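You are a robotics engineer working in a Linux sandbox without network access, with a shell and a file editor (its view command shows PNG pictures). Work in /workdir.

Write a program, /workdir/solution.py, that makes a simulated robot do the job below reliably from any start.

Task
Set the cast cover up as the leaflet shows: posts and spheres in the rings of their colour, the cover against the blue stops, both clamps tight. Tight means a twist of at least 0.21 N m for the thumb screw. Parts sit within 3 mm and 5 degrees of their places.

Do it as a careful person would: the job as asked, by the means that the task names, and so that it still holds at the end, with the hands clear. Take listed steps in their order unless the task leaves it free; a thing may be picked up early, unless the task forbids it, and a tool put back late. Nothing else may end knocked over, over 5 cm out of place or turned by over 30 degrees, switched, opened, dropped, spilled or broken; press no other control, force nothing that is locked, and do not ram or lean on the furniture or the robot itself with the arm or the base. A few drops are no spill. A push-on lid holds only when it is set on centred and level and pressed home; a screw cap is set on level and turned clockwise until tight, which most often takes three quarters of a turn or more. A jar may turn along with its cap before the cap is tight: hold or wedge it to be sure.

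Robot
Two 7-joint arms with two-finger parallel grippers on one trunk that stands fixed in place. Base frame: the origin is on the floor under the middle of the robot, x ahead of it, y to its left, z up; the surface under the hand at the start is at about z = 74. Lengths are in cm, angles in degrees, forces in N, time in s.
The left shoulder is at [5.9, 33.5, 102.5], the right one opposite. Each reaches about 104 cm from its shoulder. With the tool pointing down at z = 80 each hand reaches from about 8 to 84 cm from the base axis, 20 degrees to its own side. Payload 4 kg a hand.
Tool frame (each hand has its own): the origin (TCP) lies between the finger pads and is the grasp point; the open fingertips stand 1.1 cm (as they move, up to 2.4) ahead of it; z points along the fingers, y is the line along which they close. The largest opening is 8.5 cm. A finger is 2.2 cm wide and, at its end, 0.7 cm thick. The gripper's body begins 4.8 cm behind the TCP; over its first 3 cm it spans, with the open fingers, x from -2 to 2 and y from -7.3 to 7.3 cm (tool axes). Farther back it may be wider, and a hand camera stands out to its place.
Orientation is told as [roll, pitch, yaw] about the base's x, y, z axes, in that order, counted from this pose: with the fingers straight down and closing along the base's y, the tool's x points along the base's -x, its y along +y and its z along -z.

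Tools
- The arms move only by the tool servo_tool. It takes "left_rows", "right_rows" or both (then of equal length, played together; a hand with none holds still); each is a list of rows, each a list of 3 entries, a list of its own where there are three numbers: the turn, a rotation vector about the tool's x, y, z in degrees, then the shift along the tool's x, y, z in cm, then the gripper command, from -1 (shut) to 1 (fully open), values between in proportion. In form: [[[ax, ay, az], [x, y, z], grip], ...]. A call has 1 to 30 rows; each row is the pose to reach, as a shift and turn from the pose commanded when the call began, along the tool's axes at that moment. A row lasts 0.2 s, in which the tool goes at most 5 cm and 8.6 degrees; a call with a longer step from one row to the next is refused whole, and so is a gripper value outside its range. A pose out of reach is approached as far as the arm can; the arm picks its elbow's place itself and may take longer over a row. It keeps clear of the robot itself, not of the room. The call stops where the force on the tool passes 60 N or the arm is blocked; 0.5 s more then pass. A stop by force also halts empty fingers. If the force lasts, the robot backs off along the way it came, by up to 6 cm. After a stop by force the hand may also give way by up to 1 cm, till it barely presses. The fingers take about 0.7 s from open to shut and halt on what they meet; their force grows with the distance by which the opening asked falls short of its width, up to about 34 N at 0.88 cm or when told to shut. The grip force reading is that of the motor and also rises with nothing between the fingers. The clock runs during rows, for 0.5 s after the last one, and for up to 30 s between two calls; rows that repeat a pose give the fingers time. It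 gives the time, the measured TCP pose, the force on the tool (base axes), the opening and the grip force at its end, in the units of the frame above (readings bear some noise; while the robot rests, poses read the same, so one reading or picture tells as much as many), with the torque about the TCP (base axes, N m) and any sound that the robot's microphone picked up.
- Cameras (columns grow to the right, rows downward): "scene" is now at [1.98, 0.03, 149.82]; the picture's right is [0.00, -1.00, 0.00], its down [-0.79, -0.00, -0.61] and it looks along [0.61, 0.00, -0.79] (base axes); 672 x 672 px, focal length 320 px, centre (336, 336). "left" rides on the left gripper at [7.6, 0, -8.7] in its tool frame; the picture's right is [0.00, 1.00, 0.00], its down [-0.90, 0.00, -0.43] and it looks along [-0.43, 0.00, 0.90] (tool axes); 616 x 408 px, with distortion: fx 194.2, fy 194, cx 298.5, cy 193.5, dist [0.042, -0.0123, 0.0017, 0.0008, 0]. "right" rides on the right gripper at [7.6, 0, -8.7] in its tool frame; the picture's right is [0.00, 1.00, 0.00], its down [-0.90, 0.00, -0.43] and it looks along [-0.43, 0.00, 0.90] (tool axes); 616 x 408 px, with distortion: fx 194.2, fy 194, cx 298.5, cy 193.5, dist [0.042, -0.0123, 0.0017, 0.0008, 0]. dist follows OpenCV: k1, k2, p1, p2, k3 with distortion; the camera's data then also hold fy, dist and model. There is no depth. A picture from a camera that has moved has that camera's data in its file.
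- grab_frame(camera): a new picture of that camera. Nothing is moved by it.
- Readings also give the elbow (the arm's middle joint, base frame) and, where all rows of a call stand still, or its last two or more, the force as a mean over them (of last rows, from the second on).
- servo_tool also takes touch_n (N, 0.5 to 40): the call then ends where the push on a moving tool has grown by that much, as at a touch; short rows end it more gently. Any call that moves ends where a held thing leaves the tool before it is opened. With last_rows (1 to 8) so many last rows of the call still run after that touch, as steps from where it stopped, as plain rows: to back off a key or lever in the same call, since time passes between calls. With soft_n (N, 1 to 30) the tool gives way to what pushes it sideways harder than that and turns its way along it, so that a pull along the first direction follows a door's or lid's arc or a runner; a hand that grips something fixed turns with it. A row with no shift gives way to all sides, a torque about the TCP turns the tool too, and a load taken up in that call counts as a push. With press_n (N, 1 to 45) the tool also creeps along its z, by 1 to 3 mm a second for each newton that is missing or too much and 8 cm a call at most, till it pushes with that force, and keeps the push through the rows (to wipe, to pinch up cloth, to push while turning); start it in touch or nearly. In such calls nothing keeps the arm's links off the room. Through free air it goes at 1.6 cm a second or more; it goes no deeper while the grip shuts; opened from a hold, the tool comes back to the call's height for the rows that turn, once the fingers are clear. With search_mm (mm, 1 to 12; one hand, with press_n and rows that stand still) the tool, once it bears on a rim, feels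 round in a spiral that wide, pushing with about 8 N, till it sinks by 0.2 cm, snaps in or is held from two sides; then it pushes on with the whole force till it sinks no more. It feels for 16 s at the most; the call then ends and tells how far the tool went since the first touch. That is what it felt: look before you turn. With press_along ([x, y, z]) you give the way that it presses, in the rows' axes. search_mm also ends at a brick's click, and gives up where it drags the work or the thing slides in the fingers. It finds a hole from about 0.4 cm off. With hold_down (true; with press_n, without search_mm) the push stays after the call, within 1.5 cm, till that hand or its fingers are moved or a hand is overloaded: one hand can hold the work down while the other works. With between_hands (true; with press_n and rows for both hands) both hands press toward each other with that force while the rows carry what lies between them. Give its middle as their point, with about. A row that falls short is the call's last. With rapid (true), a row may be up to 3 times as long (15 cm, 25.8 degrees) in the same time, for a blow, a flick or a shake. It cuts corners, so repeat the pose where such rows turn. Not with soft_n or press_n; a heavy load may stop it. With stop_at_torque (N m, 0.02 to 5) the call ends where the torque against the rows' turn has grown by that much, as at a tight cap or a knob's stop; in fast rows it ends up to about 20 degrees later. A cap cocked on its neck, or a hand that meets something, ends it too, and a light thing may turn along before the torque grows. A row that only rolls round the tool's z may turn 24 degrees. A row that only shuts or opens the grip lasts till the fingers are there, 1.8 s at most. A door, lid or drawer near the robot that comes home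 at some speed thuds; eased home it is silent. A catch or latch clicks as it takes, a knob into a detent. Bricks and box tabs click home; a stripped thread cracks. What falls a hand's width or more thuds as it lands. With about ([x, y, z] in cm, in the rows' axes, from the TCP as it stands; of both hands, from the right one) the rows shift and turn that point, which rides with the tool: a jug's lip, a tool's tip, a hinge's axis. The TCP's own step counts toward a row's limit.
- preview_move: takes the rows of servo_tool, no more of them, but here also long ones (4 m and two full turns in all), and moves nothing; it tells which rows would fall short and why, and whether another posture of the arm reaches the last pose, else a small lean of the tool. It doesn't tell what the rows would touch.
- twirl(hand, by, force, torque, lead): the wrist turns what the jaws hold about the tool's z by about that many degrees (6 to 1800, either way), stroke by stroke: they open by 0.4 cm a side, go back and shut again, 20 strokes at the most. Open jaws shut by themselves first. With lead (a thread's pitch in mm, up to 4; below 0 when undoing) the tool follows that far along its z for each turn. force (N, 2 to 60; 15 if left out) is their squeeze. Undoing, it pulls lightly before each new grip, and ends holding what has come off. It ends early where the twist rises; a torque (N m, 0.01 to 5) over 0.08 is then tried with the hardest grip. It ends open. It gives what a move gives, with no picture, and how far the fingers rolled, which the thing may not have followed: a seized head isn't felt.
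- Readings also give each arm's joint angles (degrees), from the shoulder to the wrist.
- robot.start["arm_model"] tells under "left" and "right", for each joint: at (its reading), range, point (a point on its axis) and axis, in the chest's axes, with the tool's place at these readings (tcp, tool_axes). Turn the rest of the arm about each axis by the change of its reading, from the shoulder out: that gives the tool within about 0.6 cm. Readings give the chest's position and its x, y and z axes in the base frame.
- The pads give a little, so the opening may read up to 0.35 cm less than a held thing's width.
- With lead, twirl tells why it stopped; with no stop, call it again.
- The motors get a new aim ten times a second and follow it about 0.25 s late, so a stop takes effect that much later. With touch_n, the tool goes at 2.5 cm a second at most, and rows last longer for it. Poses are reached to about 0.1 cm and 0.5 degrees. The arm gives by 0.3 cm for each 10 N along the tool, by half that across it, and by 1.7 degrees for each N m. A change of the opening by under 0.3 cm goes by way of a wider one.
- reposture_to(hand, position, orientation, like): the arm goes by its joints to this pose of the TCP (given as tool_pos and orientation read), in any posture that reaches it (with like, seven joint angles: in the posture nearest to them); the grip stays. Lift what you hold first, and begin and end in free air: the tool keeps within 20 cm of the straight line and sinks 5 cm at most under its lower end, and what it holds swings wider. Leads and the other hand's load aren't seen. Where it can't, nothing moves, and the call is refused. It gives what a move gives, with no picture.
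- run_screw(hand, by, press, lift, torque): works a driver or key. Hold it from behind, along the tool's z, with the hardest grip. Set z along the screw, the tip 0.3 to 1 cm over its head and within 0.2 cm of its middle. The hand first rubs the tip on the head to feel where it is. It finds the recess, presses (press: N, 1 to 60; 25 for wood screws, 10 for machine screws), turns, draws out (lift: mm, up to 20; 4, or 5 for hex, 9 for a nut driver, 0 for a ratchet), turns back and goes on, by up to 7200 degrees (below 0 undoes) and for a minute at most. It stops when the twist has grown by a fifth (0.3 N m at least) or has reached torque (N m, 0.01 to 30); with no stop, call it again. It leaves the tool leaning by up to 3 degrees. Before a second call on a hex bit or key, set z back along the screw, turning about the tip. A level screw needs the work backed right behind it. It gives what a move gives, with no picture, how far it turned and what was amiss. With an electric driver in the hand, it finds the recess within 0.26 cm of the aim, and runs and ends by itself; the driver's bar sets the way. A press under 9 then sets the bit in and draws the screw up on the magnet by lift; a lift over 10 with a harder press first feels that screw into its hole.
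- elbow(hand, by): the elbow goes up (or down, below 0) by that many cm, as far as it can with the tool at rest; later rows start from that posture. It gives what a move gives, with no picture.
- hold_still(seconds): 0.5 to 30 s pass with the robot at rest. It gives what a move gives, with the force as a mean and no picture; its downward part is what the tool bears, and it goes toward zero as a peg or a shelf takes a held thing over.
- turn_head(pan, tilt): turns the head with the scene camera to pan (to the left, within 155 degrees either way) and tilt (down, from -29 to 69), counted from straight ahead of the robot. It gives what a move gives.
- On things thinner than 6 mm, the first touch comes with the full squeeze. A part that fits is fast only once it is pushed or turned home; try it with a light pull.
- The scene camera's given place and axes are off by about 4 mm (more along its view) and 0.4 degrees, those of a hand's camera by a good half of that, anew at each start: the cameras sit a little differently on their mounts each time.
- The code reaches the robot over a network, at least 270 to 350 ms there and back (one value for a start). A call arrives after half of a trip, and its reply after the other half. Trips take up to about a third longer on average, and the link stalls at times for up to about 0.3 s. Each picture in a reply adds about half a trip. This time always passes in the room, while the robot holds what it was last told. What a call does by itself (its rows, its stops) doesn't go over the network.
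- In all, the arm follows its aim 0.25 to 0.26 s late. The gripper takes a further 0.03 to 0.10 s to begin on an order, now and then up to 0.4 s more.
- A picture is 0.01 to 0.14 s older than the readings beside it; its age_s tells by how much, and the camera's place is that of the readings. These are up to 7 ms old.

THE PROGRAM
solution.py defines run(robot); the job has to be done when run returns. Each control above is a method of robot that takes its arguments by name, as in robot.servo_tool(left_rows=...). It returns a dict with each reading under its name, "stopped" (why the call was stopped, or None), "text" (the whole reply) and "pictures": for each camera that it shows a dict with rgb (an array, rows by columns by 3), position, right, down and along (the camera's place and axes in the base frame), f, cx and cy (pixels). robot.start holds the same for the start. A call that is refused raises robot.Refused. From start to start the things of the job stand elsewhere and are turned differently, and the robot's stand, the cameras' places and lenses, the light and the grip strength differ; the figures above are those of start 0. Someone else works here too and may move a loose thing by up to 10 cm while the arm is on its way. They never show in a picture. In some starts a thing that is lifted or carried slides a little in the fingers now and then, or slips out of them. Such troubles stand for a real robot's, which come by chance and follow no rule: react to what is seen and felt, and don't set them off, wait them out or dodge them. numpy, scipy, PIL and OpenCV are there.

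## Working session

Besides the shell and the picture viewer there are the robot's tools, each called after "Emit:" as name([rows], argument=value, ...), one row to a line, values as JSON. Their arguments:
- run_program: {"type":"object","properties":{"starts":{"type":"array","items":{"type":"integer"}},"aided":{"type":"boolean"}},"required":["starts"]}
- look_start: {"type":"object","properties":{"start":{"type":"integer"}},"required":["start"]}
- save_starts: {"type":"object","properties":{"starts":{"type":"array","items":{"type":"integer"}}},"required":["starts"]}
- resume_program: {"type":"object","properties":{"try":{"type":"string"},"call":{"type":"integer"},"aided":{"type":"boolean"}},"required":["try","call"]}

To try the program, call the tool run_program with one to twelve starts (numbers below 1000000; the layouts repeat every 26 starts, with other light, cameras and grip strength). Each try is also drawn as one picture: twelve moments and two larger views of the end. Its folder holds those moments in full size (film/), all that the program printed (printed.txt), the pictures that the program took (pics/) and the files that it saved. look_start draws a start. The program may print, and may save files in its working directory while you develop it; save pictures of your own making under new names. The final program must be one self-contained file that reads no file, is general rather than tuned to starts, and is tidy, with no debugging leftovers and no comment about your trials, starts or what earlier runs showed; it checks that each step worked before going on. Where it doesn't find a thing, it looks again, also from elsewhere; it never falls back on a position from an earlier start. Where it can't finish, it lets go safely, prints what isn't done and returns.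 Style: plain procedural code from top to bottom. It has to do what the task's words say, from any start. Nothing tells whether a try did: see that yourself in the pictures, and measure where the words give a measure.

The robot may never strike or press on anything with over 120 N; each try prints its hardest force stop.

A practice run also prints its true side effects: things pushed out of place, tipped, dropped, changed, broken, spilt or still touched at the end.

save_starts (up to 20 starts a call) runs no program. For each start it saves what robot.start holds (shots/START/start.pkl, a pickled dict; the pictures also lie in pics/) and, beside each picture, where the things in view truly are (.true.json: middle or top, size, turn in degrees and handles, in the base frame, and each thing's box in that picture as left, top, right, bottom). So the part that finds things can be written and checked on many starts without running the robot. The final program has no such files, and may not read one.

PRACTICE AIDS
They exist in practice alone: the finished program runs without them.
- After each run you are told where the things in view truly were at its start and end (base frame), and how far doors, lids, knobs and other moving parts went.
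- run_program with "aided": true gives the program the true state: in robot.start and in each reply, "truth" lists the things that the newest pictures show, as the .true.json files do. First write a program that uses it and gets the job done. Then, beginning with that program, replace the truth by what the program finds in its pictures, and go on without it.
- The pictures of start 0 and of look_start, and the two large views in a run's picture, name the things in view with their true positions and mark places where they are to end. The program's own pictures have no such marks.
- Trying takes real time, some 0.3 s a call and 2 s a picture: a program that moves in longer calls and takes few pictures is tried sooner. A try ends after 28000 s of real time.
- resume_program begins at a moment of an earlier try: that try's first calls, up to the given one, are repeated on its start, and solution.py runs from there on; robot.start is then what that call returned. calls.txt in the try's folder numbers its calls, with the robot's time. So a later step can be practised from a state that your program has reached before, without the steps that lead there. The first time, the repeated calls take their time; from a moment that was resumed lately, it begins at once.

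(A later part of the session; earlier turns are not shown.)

```bash
cd /workdir; cat dev.py ed.py rec.py t11.py t2.py; ls v | head -80; ls runs
```

```text
import pickle,glob,time,sys,os
for f in sorted(glob.glob('/workdir/src/[a-w]*.py')): exec(compile(open(f).read(),f,'exec'))
from PIL import Image
np.set_printoptions(suppress=True,linewidth=200,precision=2)
LAY=[0,1,2,3,5,6,8,11,16,18,22,24]
def save(n,a): Image.fromarray(np.ascontiguousarray(np.clip(a,0,255).astype(np.uint8))).save('/workdir/v/'+n+'.png')
def sheet(ims,cols,n='a',sc=1):
    ims=list(ims)
    while len(ims)%cols: ims.append(ims[0]*0)
    a=np.vstack([np.hstack(ims[i:i+cols]) for i in range(0,len(ims),cols)])
    save(n,cv2.resize(a,None,fx=sc,fy=sc,interpolation=cv2.INTER_AREA if sc<1 else cv2.INTER_CUBIC))
def load(s,run='011'):
    st,O=pickle.load(open(f'/workdir/runs/{run}_start{s}/survey.pkl','rb'))
    S.clear(); S['mounts']={k:np.eye(4) for k in ('left','right','scene')}; S['now']=st
    S['shoulder']={h:np.array(st['chest position'])+np.array(st['arm_model'][h]['point'][1]) for h in HANDS}
    first=[make_view(k,p) for k,p in st['pictures'].items()]
    views=[];T={}
    for o in O:
        S['now']=o['r']; views.append(make_view(o['hand'],o))
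        for t in o['truth'] or []: T[(t['name'],tuple(t['centre']))]=t
    cf=f'/workdir/v/cal{run}_{s}.pkl'
    if os.path.exists(cf): S['mounts'],S['plate']=pickle.load(open(cf,'rb'))
    else:
        S['plate']=calibrate(views+[v for v in first if v['name']!='scene'],find_plate(first)); pickle.dump((S['mounts'],S['plate']),open(cf,'wb'))
    for v in views+first: v['pose']=v['given']@S['mounts'][v['name']]
    S['table']=S['plate'][2,3]-1.6
    return views,first,list(T.values())
def rect(v,o,ex,ey,w,h,res):
    i,j=np.meshgrid((np.arange(w)-w/2)*res,(np.arange(h)-h/2)*res)
    uv=project(v,np.array(o)+i[...,None]*np.array(ex)+j[...,None]*np.array(ey)).astype(np.float32)
    return cv2.remap(v['rgb'],uv,None,cv2.INTER_CUBIC)
NAMES={'standoff':'standoff','rest button':'button','stop post':'post','datum sphere':'sphere','heel pillar':'pillar','clamp strap':'strap','cast gearbox cover':'cover','thumb screw':'screw'}
def ready(s,run='011'):
    V,F,T=load(s,run); S['edges']=np.array([[-19,-55],[45,55.]]); S['tan']={}
    for v in V: prepare(v)
    return V,F,T
def boxcentre(t):
    P=np.vstack([p['points'] for p in MODELS[t['kind']]]); return apply(t['pose'],(P.min(0)+P.max(0))/2)
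def overlay(v,things,sc=3,crop=None,others=()):
    x0,y0,x1,y1=crop or (0,0,616,408)
    M=np.float32([[sc,0,-x0*sc+(sc-1)/2],[0,sc,-y0*sc+(sc-1)/2]])
    a=np.ascontiguousarray(cv2.warpAffine(v['rgb'],M,(int((x1-x0)*sc),int((y1-y0)*sc)),flags=cv2.INTER_CUBIC).clip(0,255).astype(np.uint8))
    for t in things:
        b=backdrop(v,[o for o in [*things,*others] if o is not t])
        for p in outline(t,b)[1]:
            q=M@[*p,1]; cv2.circle(a,(int(round(q[0])),int(round(q[1]))),0 if sc<4 else 1,(0,255,0),-1)
    return a
def crops(t,V,others=(),n=6,size=220,pad=1.25):
    c=centre(t); out=[]
    def vis(v): return len(outline(t,backdrop(v,[o for o in others if o is not t]))[0])
    for v in sorted(V,key=lambda v:-vis(v))[:n]:
        uv=project(v,corners(t)); m=(uv.min(0)+uv.max(0))/2; h=max((uv.max(0)-uv.min(0)).max()/2*pad,12); h=min(h,300)
        out.append(cv2.resize(overlay(v,[t],size/2/h,(m[0]-h,m[1]-h,m[0]+h,m[1]+h),others),(size,size)))
    while len(out)<n: out.append(out[0]*0)
    return out
def full(s,run='011'):
    V,F,T=ready(s,run); S['edges']=find_table_edges(V)
    for v in V: prepare(v)
    S['things']=[{'kind':'plate','pose':S['plate']}]
    return V,F,T
def tilt(t): return np.degrees(np.arccos(np.clip(t['pose'][2,2],-1,1)))
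def report(T,verbose=True):
    used=[];out=[]
    for t in S['things'][1:]:
        c=boxcentre(t); m=min((x for x in T if NAMES[x['name']]==t['kind']),key=lambda x:norm(c-x['centre']),default=None)
        if m is not None and norm(c-m['centre'])>3: m=None
        if m: used.append(m)
        bad=m is not None and (norm(c-m['centre'])>0.22 or (abs(tilt(t)-m['tilt'])>5 and t['kind']!='strap'))
        if verbose or bad or (m is None and t['kind'] in('standoff','button','post','sphere','cover')): print('  %-11s'%t['kind'],c-[*S['plate'][:2,3],74],'t%.0f m%.2f s%.2f n%d'%(tilt(t),t['match'],t['support'],t['outline']),*( (c-m['centre'],m['tilt']) if m else ()),'BAD'*int(bad))
    for x in T:
        if not any(x is u for u in used): print('  MISSED',x['name'],np.array(x['centre'])-[*S['plate'][:2,3],74],x['tilt'])
    ms={k:missing(k) for k in (*COUNTS,*FIXTURES) if missing(k)}
    if ms: print('  missing',ms)
def extra_views(path):
    out=[]
    for o in pickle.load(open(path,'rb')):
        S['now']=o['r']; v=prepare(make_view(o['hand'],o)); v['tag']=o.get('tag'); v['truth']=o.get('truth'); out.append(v)
    return out
def sub(f,a,b):
    f='/workdir/src/'+f if '/' not in f else f
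    s=open(f).read(); assert s.count(a)==1,(f,s.count(a),a); open(f,'w').write(s.replace(a,b))
def setfn(f,name,new):
    import re
    f='/workdir/src/'+f; s=open(f).read()
    m=re.search(r'^def '+name+r'\(.*?(?=^\S|\Z)',s,re.S|re.M); m=re.search(r'^def '+name+r'\(.*?\n(?=\n\n\S|\Z)',s,re.S|re.M); assert m,name
    open(f,'w').write(s[:m.start()]+new.strip('\n')+'\n'+s[m.end():])
from dev import *
import json
def records(run):
    out=[]
    with open(f'/workdir/runs/{run}/rec.pkl','rb') as f:
        while True:
            try: out.append(pickle.load(f))
            except Exception: return out
def restore(r):
    S.clear(); S.update(pickle.loads(pickle.dumps(r['S'])))
def view_of(run,R,n):
    r=next(r for r in R if r['tag']=='pic' and r['n']==n); keep=S.get('now'); S['now']=r['now']
    k=[x['n'] for x in R if x['tag']=='pic'].index(n)
    f=sorted(glob.glob(f'/workdir/runs/{run}/pics/*.png'),key=lambda g:int(os.path.basename(g).split('_')[0]))[3+k]
    assert np.allclose(json.load(open(f[:-3]+'json'))['position'],r['pic']['position'],atol=0.02),f
    v=make_view(r['hand'],dict(r['pic'],rgb=np.array(Image.open(f).convert('RGB')))); v['n']=n; v['truth']=r['truth']; S['now']=keep
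    return v
from dev import *
def lean(p): return np.degrees(np.arccos(-p[2,2]))*np.sign(p[2,0]+1e-9)
for s in eval(sys.argv[1]):
    V,F,T=load(s); S['things']=pickle.load(open(f'v/things{s}.pkl','rb')); S['failures']=[]; S['hand']='left'; S['edges']=np.array([[-20,-64.5],[40,64.5]]); print('==',s,S['plate'][:2,3])
    for t in S['things'][1:]:
        low=corners(t)[:,2].min()
        if low<S['table']-0.05: t['pose']=shift(0,0,S['table']-low)@t['pose']
    n=0
    for kind in PLACES:
        while open_places(kind) and any(t['kind']==kind for t in loose_parts()) and n<40:
            t0=time.time(); p=next_plan(kind); n+=1
            if p['cost']<np.inf:
                t,g=p['thing'],p['goal']; park=not any(np.allclose(g['pose'],q) for q in places(t['kind']))
                if p['cost']>float(sys.argv[2]) or park: print('  %-9s t%3.0f %-5s cost %.1f lean %3.0f %3.0f gap %.2f'%(t['kind'],tilt(t),p['hand'],p['cost'],lean(p['pick']),lean(p['put']),(p['opening']-p['width'])/2),np.round(arm_shape(p['hand'],p['pick'])),np.round(arm_shape(p['hand'],p['put'])),(centre(t)-S['plate'][:3,3])[:2].round(),'%.1f s'%(time.time()-t0),*(('PARK',g['hole'],(g['pose'][:2,3]-S['plate'][:2,3]).round()) if park else ()))
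                t['pose']=g.get('rest',g['pose']); S['hand']=p['hand']
            else:
                t=[t for t in loose_parts() if t['kind']==kind][0]; print('  %-9s t%3.0f NONE'%(kind,tilt(t)),(centre(t)-S['plate'][:3,3])[:2].round(),'%.1f s'%(time.time()-t0)); t['pose']=open_places(kind)[0]
    print('  moves',n,flush=True)
from dev import *
for s in eval(sys.argv[1]):
    V,F,T=full(s); t=time.time(); find_missing(V); print(s,S['edges'].ravel(),'%.0f s'%(time.time()-t)); report(T,len(sys.argv)>2)
    pickle.dump(S['things'],open(f'v/things{s}.pkl','wb'))
a.png
b.png
c.png
cal011_0.pkl
cal011_1.pkl
cal011_11.pkl
cal011_16.pkl
cal011_18.pkl
cal011_2.pkl
cal011_22.pkl
cal011_24.pkl
cal011_3.pkl
cal011_5.pkl
cal011_6.pkl
cal011_8.pkl
m0.png
m1.png
m2.png
o1.txt
o2.txt
p1.txt
things0.pkl
things1.pkl
things11.pkl
things16.pkl
things18.pkl
things2.pkl
things22.pkl
things24.pkl
things3.pkl
things5.pkl
things6.pkl
things8.pkl
true0.pkl
true1.pkl
true11.pkl
true16.pkl
true18.pkl
true2.pkl
true22.pkl
true24.pkl
true3.pkl
true5.pkl
true6.pkl
true8.pkl
003_start3
004_start0
005_start0
006_start0
006_start1
006_start2
006_start3
006_start4
006_start5
006_start6
006_start7
006_start8
007_start1
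008_start1
009_start1
010_start0
010_start24
010_start3
010_start8
011_start0
011_start1
011_start11
011_start16
011_start18
011_start2
011_start22
011_start24
011_start3
011_start5
011_start6
011_start8
012_start16
012_start3
```

View /workdir/runs/012_start3/film.png

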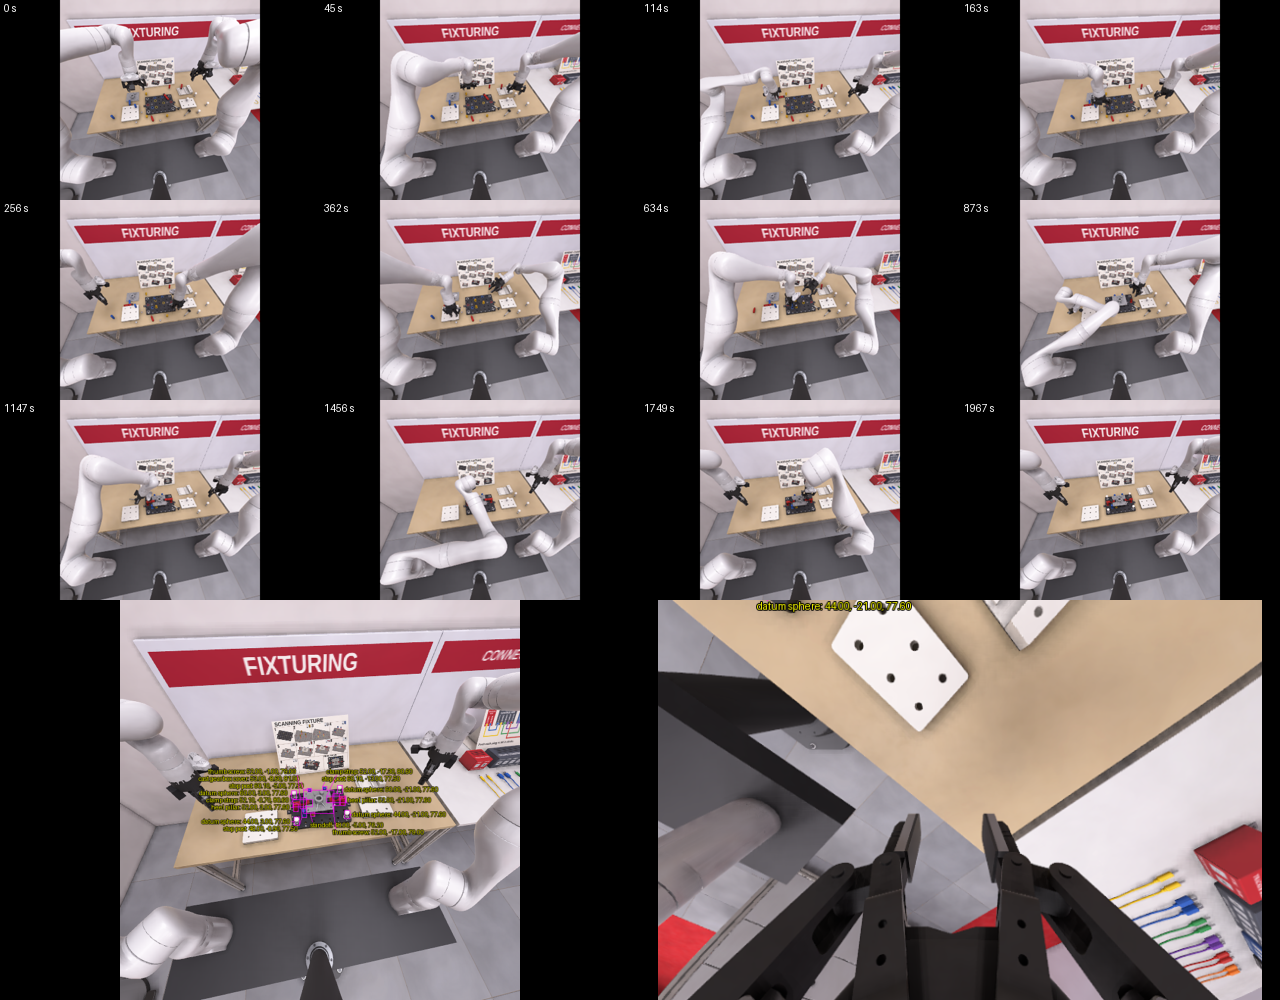

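```bash
cd /workdir; grep -v '     \. ' runs/012_start3/log.txt | cut -c1-190 | head -150; cat runs/012_start3/printed.txt | head; ls runs/012_start3
```

```text
 31   48.0   found leaflet [26.46 -2.25 -1.6 ] t0 m0.85 s0.41
 31   48.0   found post rack [-6.38 29.15 -1.6 ] t0 m0.86 s0.58
 31   48.0   found sphere rack [ -4.01 -28.54  -1.6 ] t0 m0.94 s0.64
 31   48.0   found strap rest [ 13.97 -31.2   -1.6 ] t0 m0.88 s0.52
 31   48.0   found cover [14.15 27.83 -1.6 ] t0 m0.91 s0.51
 31   48.0   found strap [ 3.95 -9.3   0.01] t0 m0.81 s0.62
 31   48.0   found pillar [-13.43   9.71  -0.6 ] t90 m0.86 s0.53
 31   48.0   found strap [ 23.5  -31.28  -1.45] t8 m0.77 s0.57
 31   48.0   found pillar [ 20.62 -14.88  -0.3 ] t0 m0.83 s0.52
 31   48.0   found post [ 3.82 30.44 -0.6 ] t81 m0.94 s0.67
 31   48.0   found post [-1.17 23.95  0.4 ] t0 m0.79 s0.49
 31   48.0   found post [-9.45 44.19 -0.3 ] t0 m0.75 s0.46
 31   48.0   found standoff [14.6  12.94 -0.6 ] t90 m0.90 s0.56
 31   48.0   found standoff [-15.29  -4.61  -0.3 ] t0 m0.85 s0.55
 31   48.0   found standoff [-13.19  13.97  -0.3 ] t0 m0.83 s0.53
 31   48.0   found sphere [  4.37 -39.84  -0.3 ] t0 m0.78 s0.51
 31   48.0   found sphere [ -9.34 -46.53  -0.3 ] t0 m0.69 s0.49
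 31   48.0   found sphere [-16.24 -34.46  -0.3 ] t0 m0.50 s0.42
 31   48.0   found sphere [ -1.41 -28.54   0.4 ] t0 m0.30 s0.35
 31   48.0   found screw [-13.78 -25.92  -0.26] t82 m0.60 s0.44
 31   48.0   found screw [ -8.03 -16.69  -0.26] t82 m0.49 s0.26
 31   48.0   found button [-16.9   23.75  -0.75] t0 m0.76 s0.38
 31   48.0   found button [-7.58 18.52 -0.75] t0 m0.67 s0.36
 31   48.0   found button [-18.45   2.31  -0.75] t0 m0.45 s0.27
 31   48.0 FIND 117s missing {}
 31   48.0 PLAN strap [ 3.95 -9.3   0.01] t0 left to [ 6.98 45.99 -1.59] cost 4.3 lean -20 -20 gap 0.90 0.4s
 35   85.8   revise strap [ 4.02 -9.22  0.01] t0 moved [0.07 0.08 0.  ]  ERR [ 0.09  0.1  -0.  ] true tilt 0 0.3s
 40   95.7   pick ok lean -20 gap 0.90
 45  105.8   GO FAILED left [ 6.98 45.8  11.4 ] [38.6 24.4] [ 56.  61. -85.]
 45  105.8   PUT ASIDE
 50  111.6   GO FAILED left [ 6.09 43.74 13.63] [28.5  1.6] [  48.   43. -129.]
 55  117.2   GO FAILED left [-1.55 56.44 13.59] [32.6  1.6] [  43.   38. -111.]
 60  122.6   GO FAILED left [ 8.1  69.37 13.58] [43.8  0.9] [ 56.  51. -91.]
 65  128.0   GO FAILED left [-10.33  72.31  13.57] [42.9  1.9] [ 44.  41. -81.]
 70  133.4   GO FAILED left [-1.45 80.86 13.55] [48.2  0.6] [ 56.  52. -76.]
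 75  138.8   GO FAILED left [12.36 68.79 13.54] [37.   0.7] [ 60.  54. -96.]
 78  144.0 SEARCH
109  187.3   found strap [ 3.11 34.82 -0.99] t9 m0.70 s0.40
109  187.3 FIND 12s missing {}
109  187.3 PLAN standoff [-13.19  13.97  -0.3 ] t0 left to [-4.  4.  0.] cost 0.2 lean 0 0 gap 0.90 0.7s
113  217.2   revise standoff [-13.12  14.12  -0.3 ] t0 moved [0.07 0.15 0.  ]  ERR [ 0.1   0.13 -0.01] true tilt 0 0.1s
113  217.2   revise pillar [-13.43   9.71  -0.6 ] t90 kept  ERR [-0.01 -0.01 -0.02] true tilt 90 0.1s
120  230.1   pick ok lean 0 gap 0.90
124  236.4   grip 2 tip moved [-0.2  -0.11  0.1 ] turned [ 1.9 -1.6  0. ] prior ERR [0.14 0.07 0.04] true tilt 0 fit ERR [-0.01  0.02  0.15] true tilt 0
126  242.2   push_in ok off [-0.05  0.08  0.15]
130  244.7   revise standoff [-4.  4.  0.] t0 kept placed ERR [ 0.02  0.01 -0.01] true tilt 0 0.2s
130  244.7 PLAN standoff [-15.29  -4.61  -0.3 ] t0 right to [-0. -4.  0.] cost 0.3 lean 0 0 gap 0.90 2.0s
135  257.9   revise standoff [-15.31  -4.63  -0.3 ] t0 moved [-0.03 -0.02 -0.  ]  ERR [ 0.01 -0.02 -0.01] true tilt 0 0.2s
140  268.4   pick ok lean 0 gap 0.90
144  273.7   grip 2 tip moved [ 0.   -0.02 -0.03] turned [-0.1  0.9  0. ] prior ERR [-0.06 -0.    0.02] true tilt 0 fit ERR [-0.09 -0.03 -0.01] true tilt 0
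147  280.8   push_in ok off [-0.1  -0.01  0.01]
151  283.5   revise standoff [-0. -4.  0.] t0 kept placed ERR [ 0.02  0.01 -0.01] true tilt 0 0.2s
151  283.5 PLAN standoff [14.6  12.94 -0.6 ] t90 left to [10.55 43.05 -0.6 ] cost 4.4 lean 10 10 gap 0.90 2.1s
155  293.3   revise standoff [14.55 12.93 -0.6 ] t90 moved [-0.05 -0.03  0.  ]  ERR [-0.03  0.02 -0.02] true tilt 90 0.1s
160  303.1   pick ok lean 10 gap 0.90
162  307.5   grip 1 tip moved [ 0.15  0.21 -0.28] turned [-0.5  0.5  0.6] prior ERR [ 0.04 -0.02 -0.11] true tilt 93 fit ERR [ 0.18  0.2  -0.41] true tilt 93
164  311.9   lay_down ok off [ 0.    0.06 -0.14]
167  315.1   revise standoff [10.49 42.98 -0.6 ] t90 moved [-0.06 -0.06 -0.  ]  ERR [-0.02  0.07 -0.01] true tilt 90 0.1s
167  315.1 PLAN standoff [10.49 42.98 -0.6 ] t90 left to [4. 4. 0.] cost 3.4 lean -30 60 gap 0.90 0.5s
171  321.6   revise standoff [10.5  42.98 -0.6 ] t90 moved [-0.    0.01 -0.  ]  ERR [-0.02  0.07 -0.01] true tilt 90 0.1s
177  333.6   pick ok lean -30 gap 0.90
182  343.7   grip 2 tip moved [-0.    0.14  0.19] turned [-0.1  0.2  0. ] prior ERR [ 0.04 -0.07 -0.13] true tilt 1 fit ERR [0.03 0.07 0.05] true tilt 1
185  350.7   push_in ok off [-0.04  0.07  0.12]
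189  353.7   revise standoff [4. 4. 0.] t0 kept placed ERR [ 0.02  0.01 -0.01] true tilt 0 0.1s
189  353.7 PLAN button [-16.9   23.75  -0.75] t0 left to [-4.   4.   2.5] cost 1.3 lean -10 -10 gap 0.90 0.7s
193  361.7   revise button [-16.86  23.72  -0.75] t0 moved [ 0.04 -0.03 -0.  ]  ERR [0.06 0.04 0.04] true tilt 0 0.2s
198  371.5   pick ok lean -10 gap 0.90
202  375.9   grip 2 tip moved [ 0.04  0.01 -0.11] turned [  3.3 -12.7  -0. ] prior ERR [ 0.1   0.06 -0.  ] true tilt 1 fit ERR [-0.09  0.   -0.14] true tilt 1
205  382.5   push_in ok off [ 0.07 -0.06  0.22]
209  385.2   revise button [-4.   4.   2.5] t0 kept placed ERR [0.02 0.01 0.09] true tilt 0 0.3s
209  385.2 PLAN button [-7.58 18.52 -0.75] t0 left to [4.  4.  2.5] cost 1.0 lean 0 0 gap 0.90 0.5s
213  393.3   revise button [-7.6  18.55 -0.75] t0 moved [-0.01  0.03  0.  ]  ERR [0.02 0.06 0.04] true tilt 0 0.2s
219  404.5   pick ok lean 0 gap 0.90
223  408.5   grip 2 tip moved [ 0.01  0.05 -0.1 ] turned [-0.7  0.7  0. ] prior ERR [ 0.01  0.04 -0.01] true tilt 2 fit ERR [ 0.04  0.1  -0.11] true tilt 2
226  414.9   push_in ok off [ 0.03  0.06 -0.13]
230  417.5   revise button [4.  4.  2.5] t0 kept placed ERR [0.02 0.01 0.09] true tilt 0 0.3s
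230  417.5 PLAN button [-18.45   2.31  -0.75] t0 left to [-0.  -4.   2.5] cost 1.3 lean 10 10 gap 0.90 0.7s
234  423.4   revise button [-18.31   2.62  -0.35] t180 moved [ 0.14  0.31 -0.54]  ERR [0.11 0.33 0.04] true tilt 0 0.3s
234  423.4 PLAN pillar [-13.43   9.71  -0.6 ] t90 left to [ 0.93 44.49 -0.6 ] cost 0.5 lean 0 0 gap 0.90 24.3s
238  455.6   revise pillar [-13.51   9.61  -0.51] t97 moved [-0.08 -0.04 -0.17]  ERR [-0.09 -0.05 -0.16] true tilt 90 0.1s
243  465.3   pick ok lean -3 gap 0.90
245  468.8   grip 1 tip moved [-0.21  0.01  0.1 ] turned [0. 8. 0.] prior ERR [-0.05 -0.04 -0.08] true tilt 82 fit ERR [-0.29 -0.03 -0.32] true tilt 82
247  473.8   lay_down ok off [ 0.04  0.02 -0.19]
250  476.4   revise pillar [ 1.08 45.13 -0.61] t90 moved [ 0.14  0.65 -0.01]  ERR [-0.06  0.05 -0.02] true tilt 90 0.1s
250  476.4 PLAN button [-18.31   2.62  -0.35] t180 right to [17.98 11.29 -0.8 ] cost 10.5 lean -30 60 gap 0.90 16.8s
254  502.2   revise button [-18.31   2.62  -0.35] t180 GONE  ERR [0.11 0.33 0.04] true tilt 0 0.3s
254  502.2 FIND 1s missing {'button': 1}
254  502.2 SEARCH
285  551.6   found button [-18.44   2.29  -0.75] t0 m0.52 s0.27
285  551.6 FIND 7s missing {}
285  551.6 PLAN button [-18.44   2.29  -0.75] t0 left to [-0.  -4.   2.5] cost 1.3 lean 10 10 gap 0.90 0.6s
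289  572.8   revise button [-18.44   2.29  -0.75] t0 kept  ERR [-0.02  0.01  0.04] true tilt 0 0.3s
296  586.0   pick ok lean 10 gap 0.90
300  593.4   grip 2 tip moved [0. 0. 0.] turned [-0.  0.  0.] prior ERR [-0.02  0.06 -0.01] true tilt 1 fit ERR [-0.02  0.06 -0.01] true tilt 1
303  599.8   push_in ok off [ 0.04 -0.02 -0.03]
307  603.2   revise button [-0.  -4.   2.5] t0 kept placed ERR [0.02 0.01 0.09] true tilt 0 0.3s
307  603.2 PLAN post [-9.45 44.19 -0.3 ] t0 left to [-4.  8.  0.] cost 0.1 lean 0 0 gap 0.90 0.8s
311  610.7   revise post [-9.51 44.35 -0.46] t2 moved [-0.07  0.1  -0.16]  ERR [-0.    0.09 -0.15] true tilt 0 0.1s
318  624.1   pick ok lean -2 gap 0.90
322  629.5   grip 2 tip moved [-0.1  -0.03  0.28] turned [ 0.5 -0.1  0.1] prior ERR [ 0.01  0.05 -0.19] true tilt 2 fit ERR [-0.1  -0.01  0.09] true tilt 2
326  637.8   push_in ok off [0.02 0.07 0.16]
330  640.5   revise post [-4.  8.  0.] t0 kept placed ERR [0.02 0.01 0.01] true tilt 0 0.1s
330  640.5 PLAN post [ 3.82 30.44 -0.6 ] t81 left to [8. 4. 0.] cost 2.6 lean -21 60 gap 0.90 0.5s
334  648.9   revise post [ 3.69 30.31 -0.67] t81 moved [-0.14 -0.08 -0.08]  ERR [-0.1  -0.02 -0.11] true tilt 80 0.1s
334  648.9   revise cover [14.1  27.72 -1.6 ] t0 moved [-0.05 -0.11  0.  ]  ERR [ 0.02 -0.07  0.04] true tilt 0 0.5s
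334  648.9   revise strap [ 3.54 34.74 -0.87] t57 moved [-0.08 -0.05 -0.1 ]  ERR [-0.1  -0.08 -0.2 ] true tilt 36 0.5s
340  660.5   pick ok lean -21 gap 0.90
345  667.8   grip 2 tip moved [0.   0.08 0.22] turned [-2.6  0.3  0. ] prior ERR [-0.01 -0.05 -0.16] true tilt 1 fit ERR [0.   0.17 0.05] true tilt 1
349  676.0   push_in ok off [-0.01  0.06  0.37]
353  678.5   revise post [8. 4. 0.] t0 kept placed ERR [0.02 0.01 0.01] true tilt 0 0.2s
353  678.5 PLAN post [-1.17 23.95  0.4 ] t0 left to [ 8. -4.  0.] cost 0.2 lean 20 20 gap 0.90 0.6s
357  684.5   revise post [-1.17 23.98  0.4 ] t0 moved [-0.    0.03  0.  ]  ERR [ 0.05 -0.01  0.01] true tilt 0 0.1s
357  684.5   revise strap [ 3.54 34.74 -0.87] t57 GONE  ERR [-1.7   0.42  1.  ] true tilt 0 0.1s
357  684.5   found strap [ 5.42 34.31 -1.59] t0 m0.69 s0.52
357  684.5 FIND 4s missing {}
364  700.7   pick ok lean 20 gap 0.90
369  709.1   grip 2 tip moved [-0.18  0.18 -0.48] turned [-0.3 -0.5 -0.1] prior ERR [-0.04  0.08 -0.03] true tilt 20 fit ERR [-0.25  0.28 -0.5 ] true tilt 20
374  720.4   push_in ok off [-0.11  0.04  0.56]
378  722.9   revise post [ 8. -4.  0.] t0 kept placed ERR [0.02 0.01 0.01] true tilt 0 0.2s
378  722.9 PLAN cover [14.1  27.72 -1.6 ] t0 left to [0.8  0.2  3.75] cost 0.2 lean 10 10 gap 0.90 0.2s
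382  728.8   revise cover [14.14 27.83 -1.6 ] t0 moved [0.03 0.12 0.  ]  ERR [0.05 0.05 0.04] true tilt 0 0.2s
382  728.8   revise strap [ 5.42 34.31 -1.59] t0 kept  ERR [-0.03 -0.01 -0.  ] true tilt 0 0.1s
390  742.8   pick ok lean 10 gap 0.90
394  747.0   grip 2 tip moved [-0.01 -0.02  0.14] turned [ 0.   0.  -0.3] prior ERR [ 0.05  0.07 -0.  ] true tilt 0 fit ERR [0.04 0.06 0.14] true tilt 0
398  755.0   slide_to_stops ok off [ 0.04 -0.05  0.09]
402  757.5   revise cover [0.85 0.16 3.75] t0 moved [ 0.04 -0.04  0.  ] placed ERR [0.07 0.07 0.09] true tilt 0 0.4s
402  757.5 PLAN pillar [ 20.62 -14.88  -0.3 ] t0 right to [ -0. -12.   0.] cost 0.1 lean 10 10 gap 0.90 1.3s
406  767.0   revise pillar [ 20.62 -14.93  -0.3 ] t0 moved [ 0.01 -0.04 -0.  ]   0.2s
412  779.4   pick ok lean 10 gap 0.90
417  789.4   grip 2 tip moved [-0.03  0.19  0.09] turned [-2.9 -0.5  0. ] prior  fit 
421  797.7   push_in ok off [-0.01 -0.05  0.14]
425  800.4   revise pillar [ -0. -12.   0.] t0 kept placed  0.2s
425  800.4 PLAN pillar [ 1.08 45.13 -0.61] t90 left to [ 0.29 46.29 -0.6 ] cost 4.3 lean 0 0 gap 0.90 4.4s
429  810.8   revise pillar [ 1.04 45.13 -0.65] t96 moved [-0.02  0.04 -0.26]  ERR [-0.08  0.09 -0.26] true tilt 90 0.1s
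436  823.4   pick ok lean -4 gap 0.90
438  825.6   grip 1 tip moved [-0.2  -0.19  0.08] turned [-5.5  5.4 -0.5] prior ERR [-0.05 -0.1  -0.23] true tilt 85 fit ERR [-0.25 -0.32 -0.47] true tilt 85
440  829.9   lay_down ok off [ 0.01  0.04 -0.05]
443  832.4   revise pillar [ 0.29 46.29 -0.6 ] t90 kept  ERR [-0.37 -0.37 -0.01] true tilt 90 0.1s
443  832.4 PLAN pillar [ 0.29 46.29 -0.6 ] t90 left to [ 0. 12.  0.] cost 3.8 lean -30 60 gap 0.90 0.4s
450  845.9   revise pillar [ 0.66 46.92 -0.87] t87 moved [ 0.4   0.6  -0.14]  ERR [ 0.03  0.23 -0.17] true tilt 90 0.3s
457  859.2   pick ok lean -27 gap 0.90
462  865.7   GO FAILED left [ 0.91 13.57 14.16] [29.1 77.1] [ 61.  78. 122.]
462  865.7   PUT ASIDE
467  875.7 SEARCH
498  923.6   found pillar [-0.46 46.57 -0.6 ] t90 m0.87 s0.52
498  923.6 FIND 4s missing {}
498  923.6 PLAN pillar [-0.46 46.57 -0.6 ] t90 left to [ 0. 12.  0.] cost 4.4 lean -40 50 gap 0.90 0.4s
502  938.3   revise pillar [-0.46 46.86 -0.85] t87 moved [-0.01  0.29 -0.15]  ERR [-0.    0.37 -0.17] true tilt 90 0.2s
508  950.7   pick ok lean -37 gap 0.90
512  958.2   grip 2 tip moved [-0.01  0.12  0.42] turned [3.1 0.1 0. ] prior ERR [ 0.   -0.16 -0.31] true tilt 3 fit ERR [-0.02  0.1   0.12] true tilt 3
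solution.py:1120: RuntimeWarning: invalid value encountered in arccos
  tilt = np.degrees(np.arccos(min(error[2, 2], 1)))
Done.
calls.txt
film
film.png
log.txt
pics
printed.txt
rec.pkl
solution.py
```

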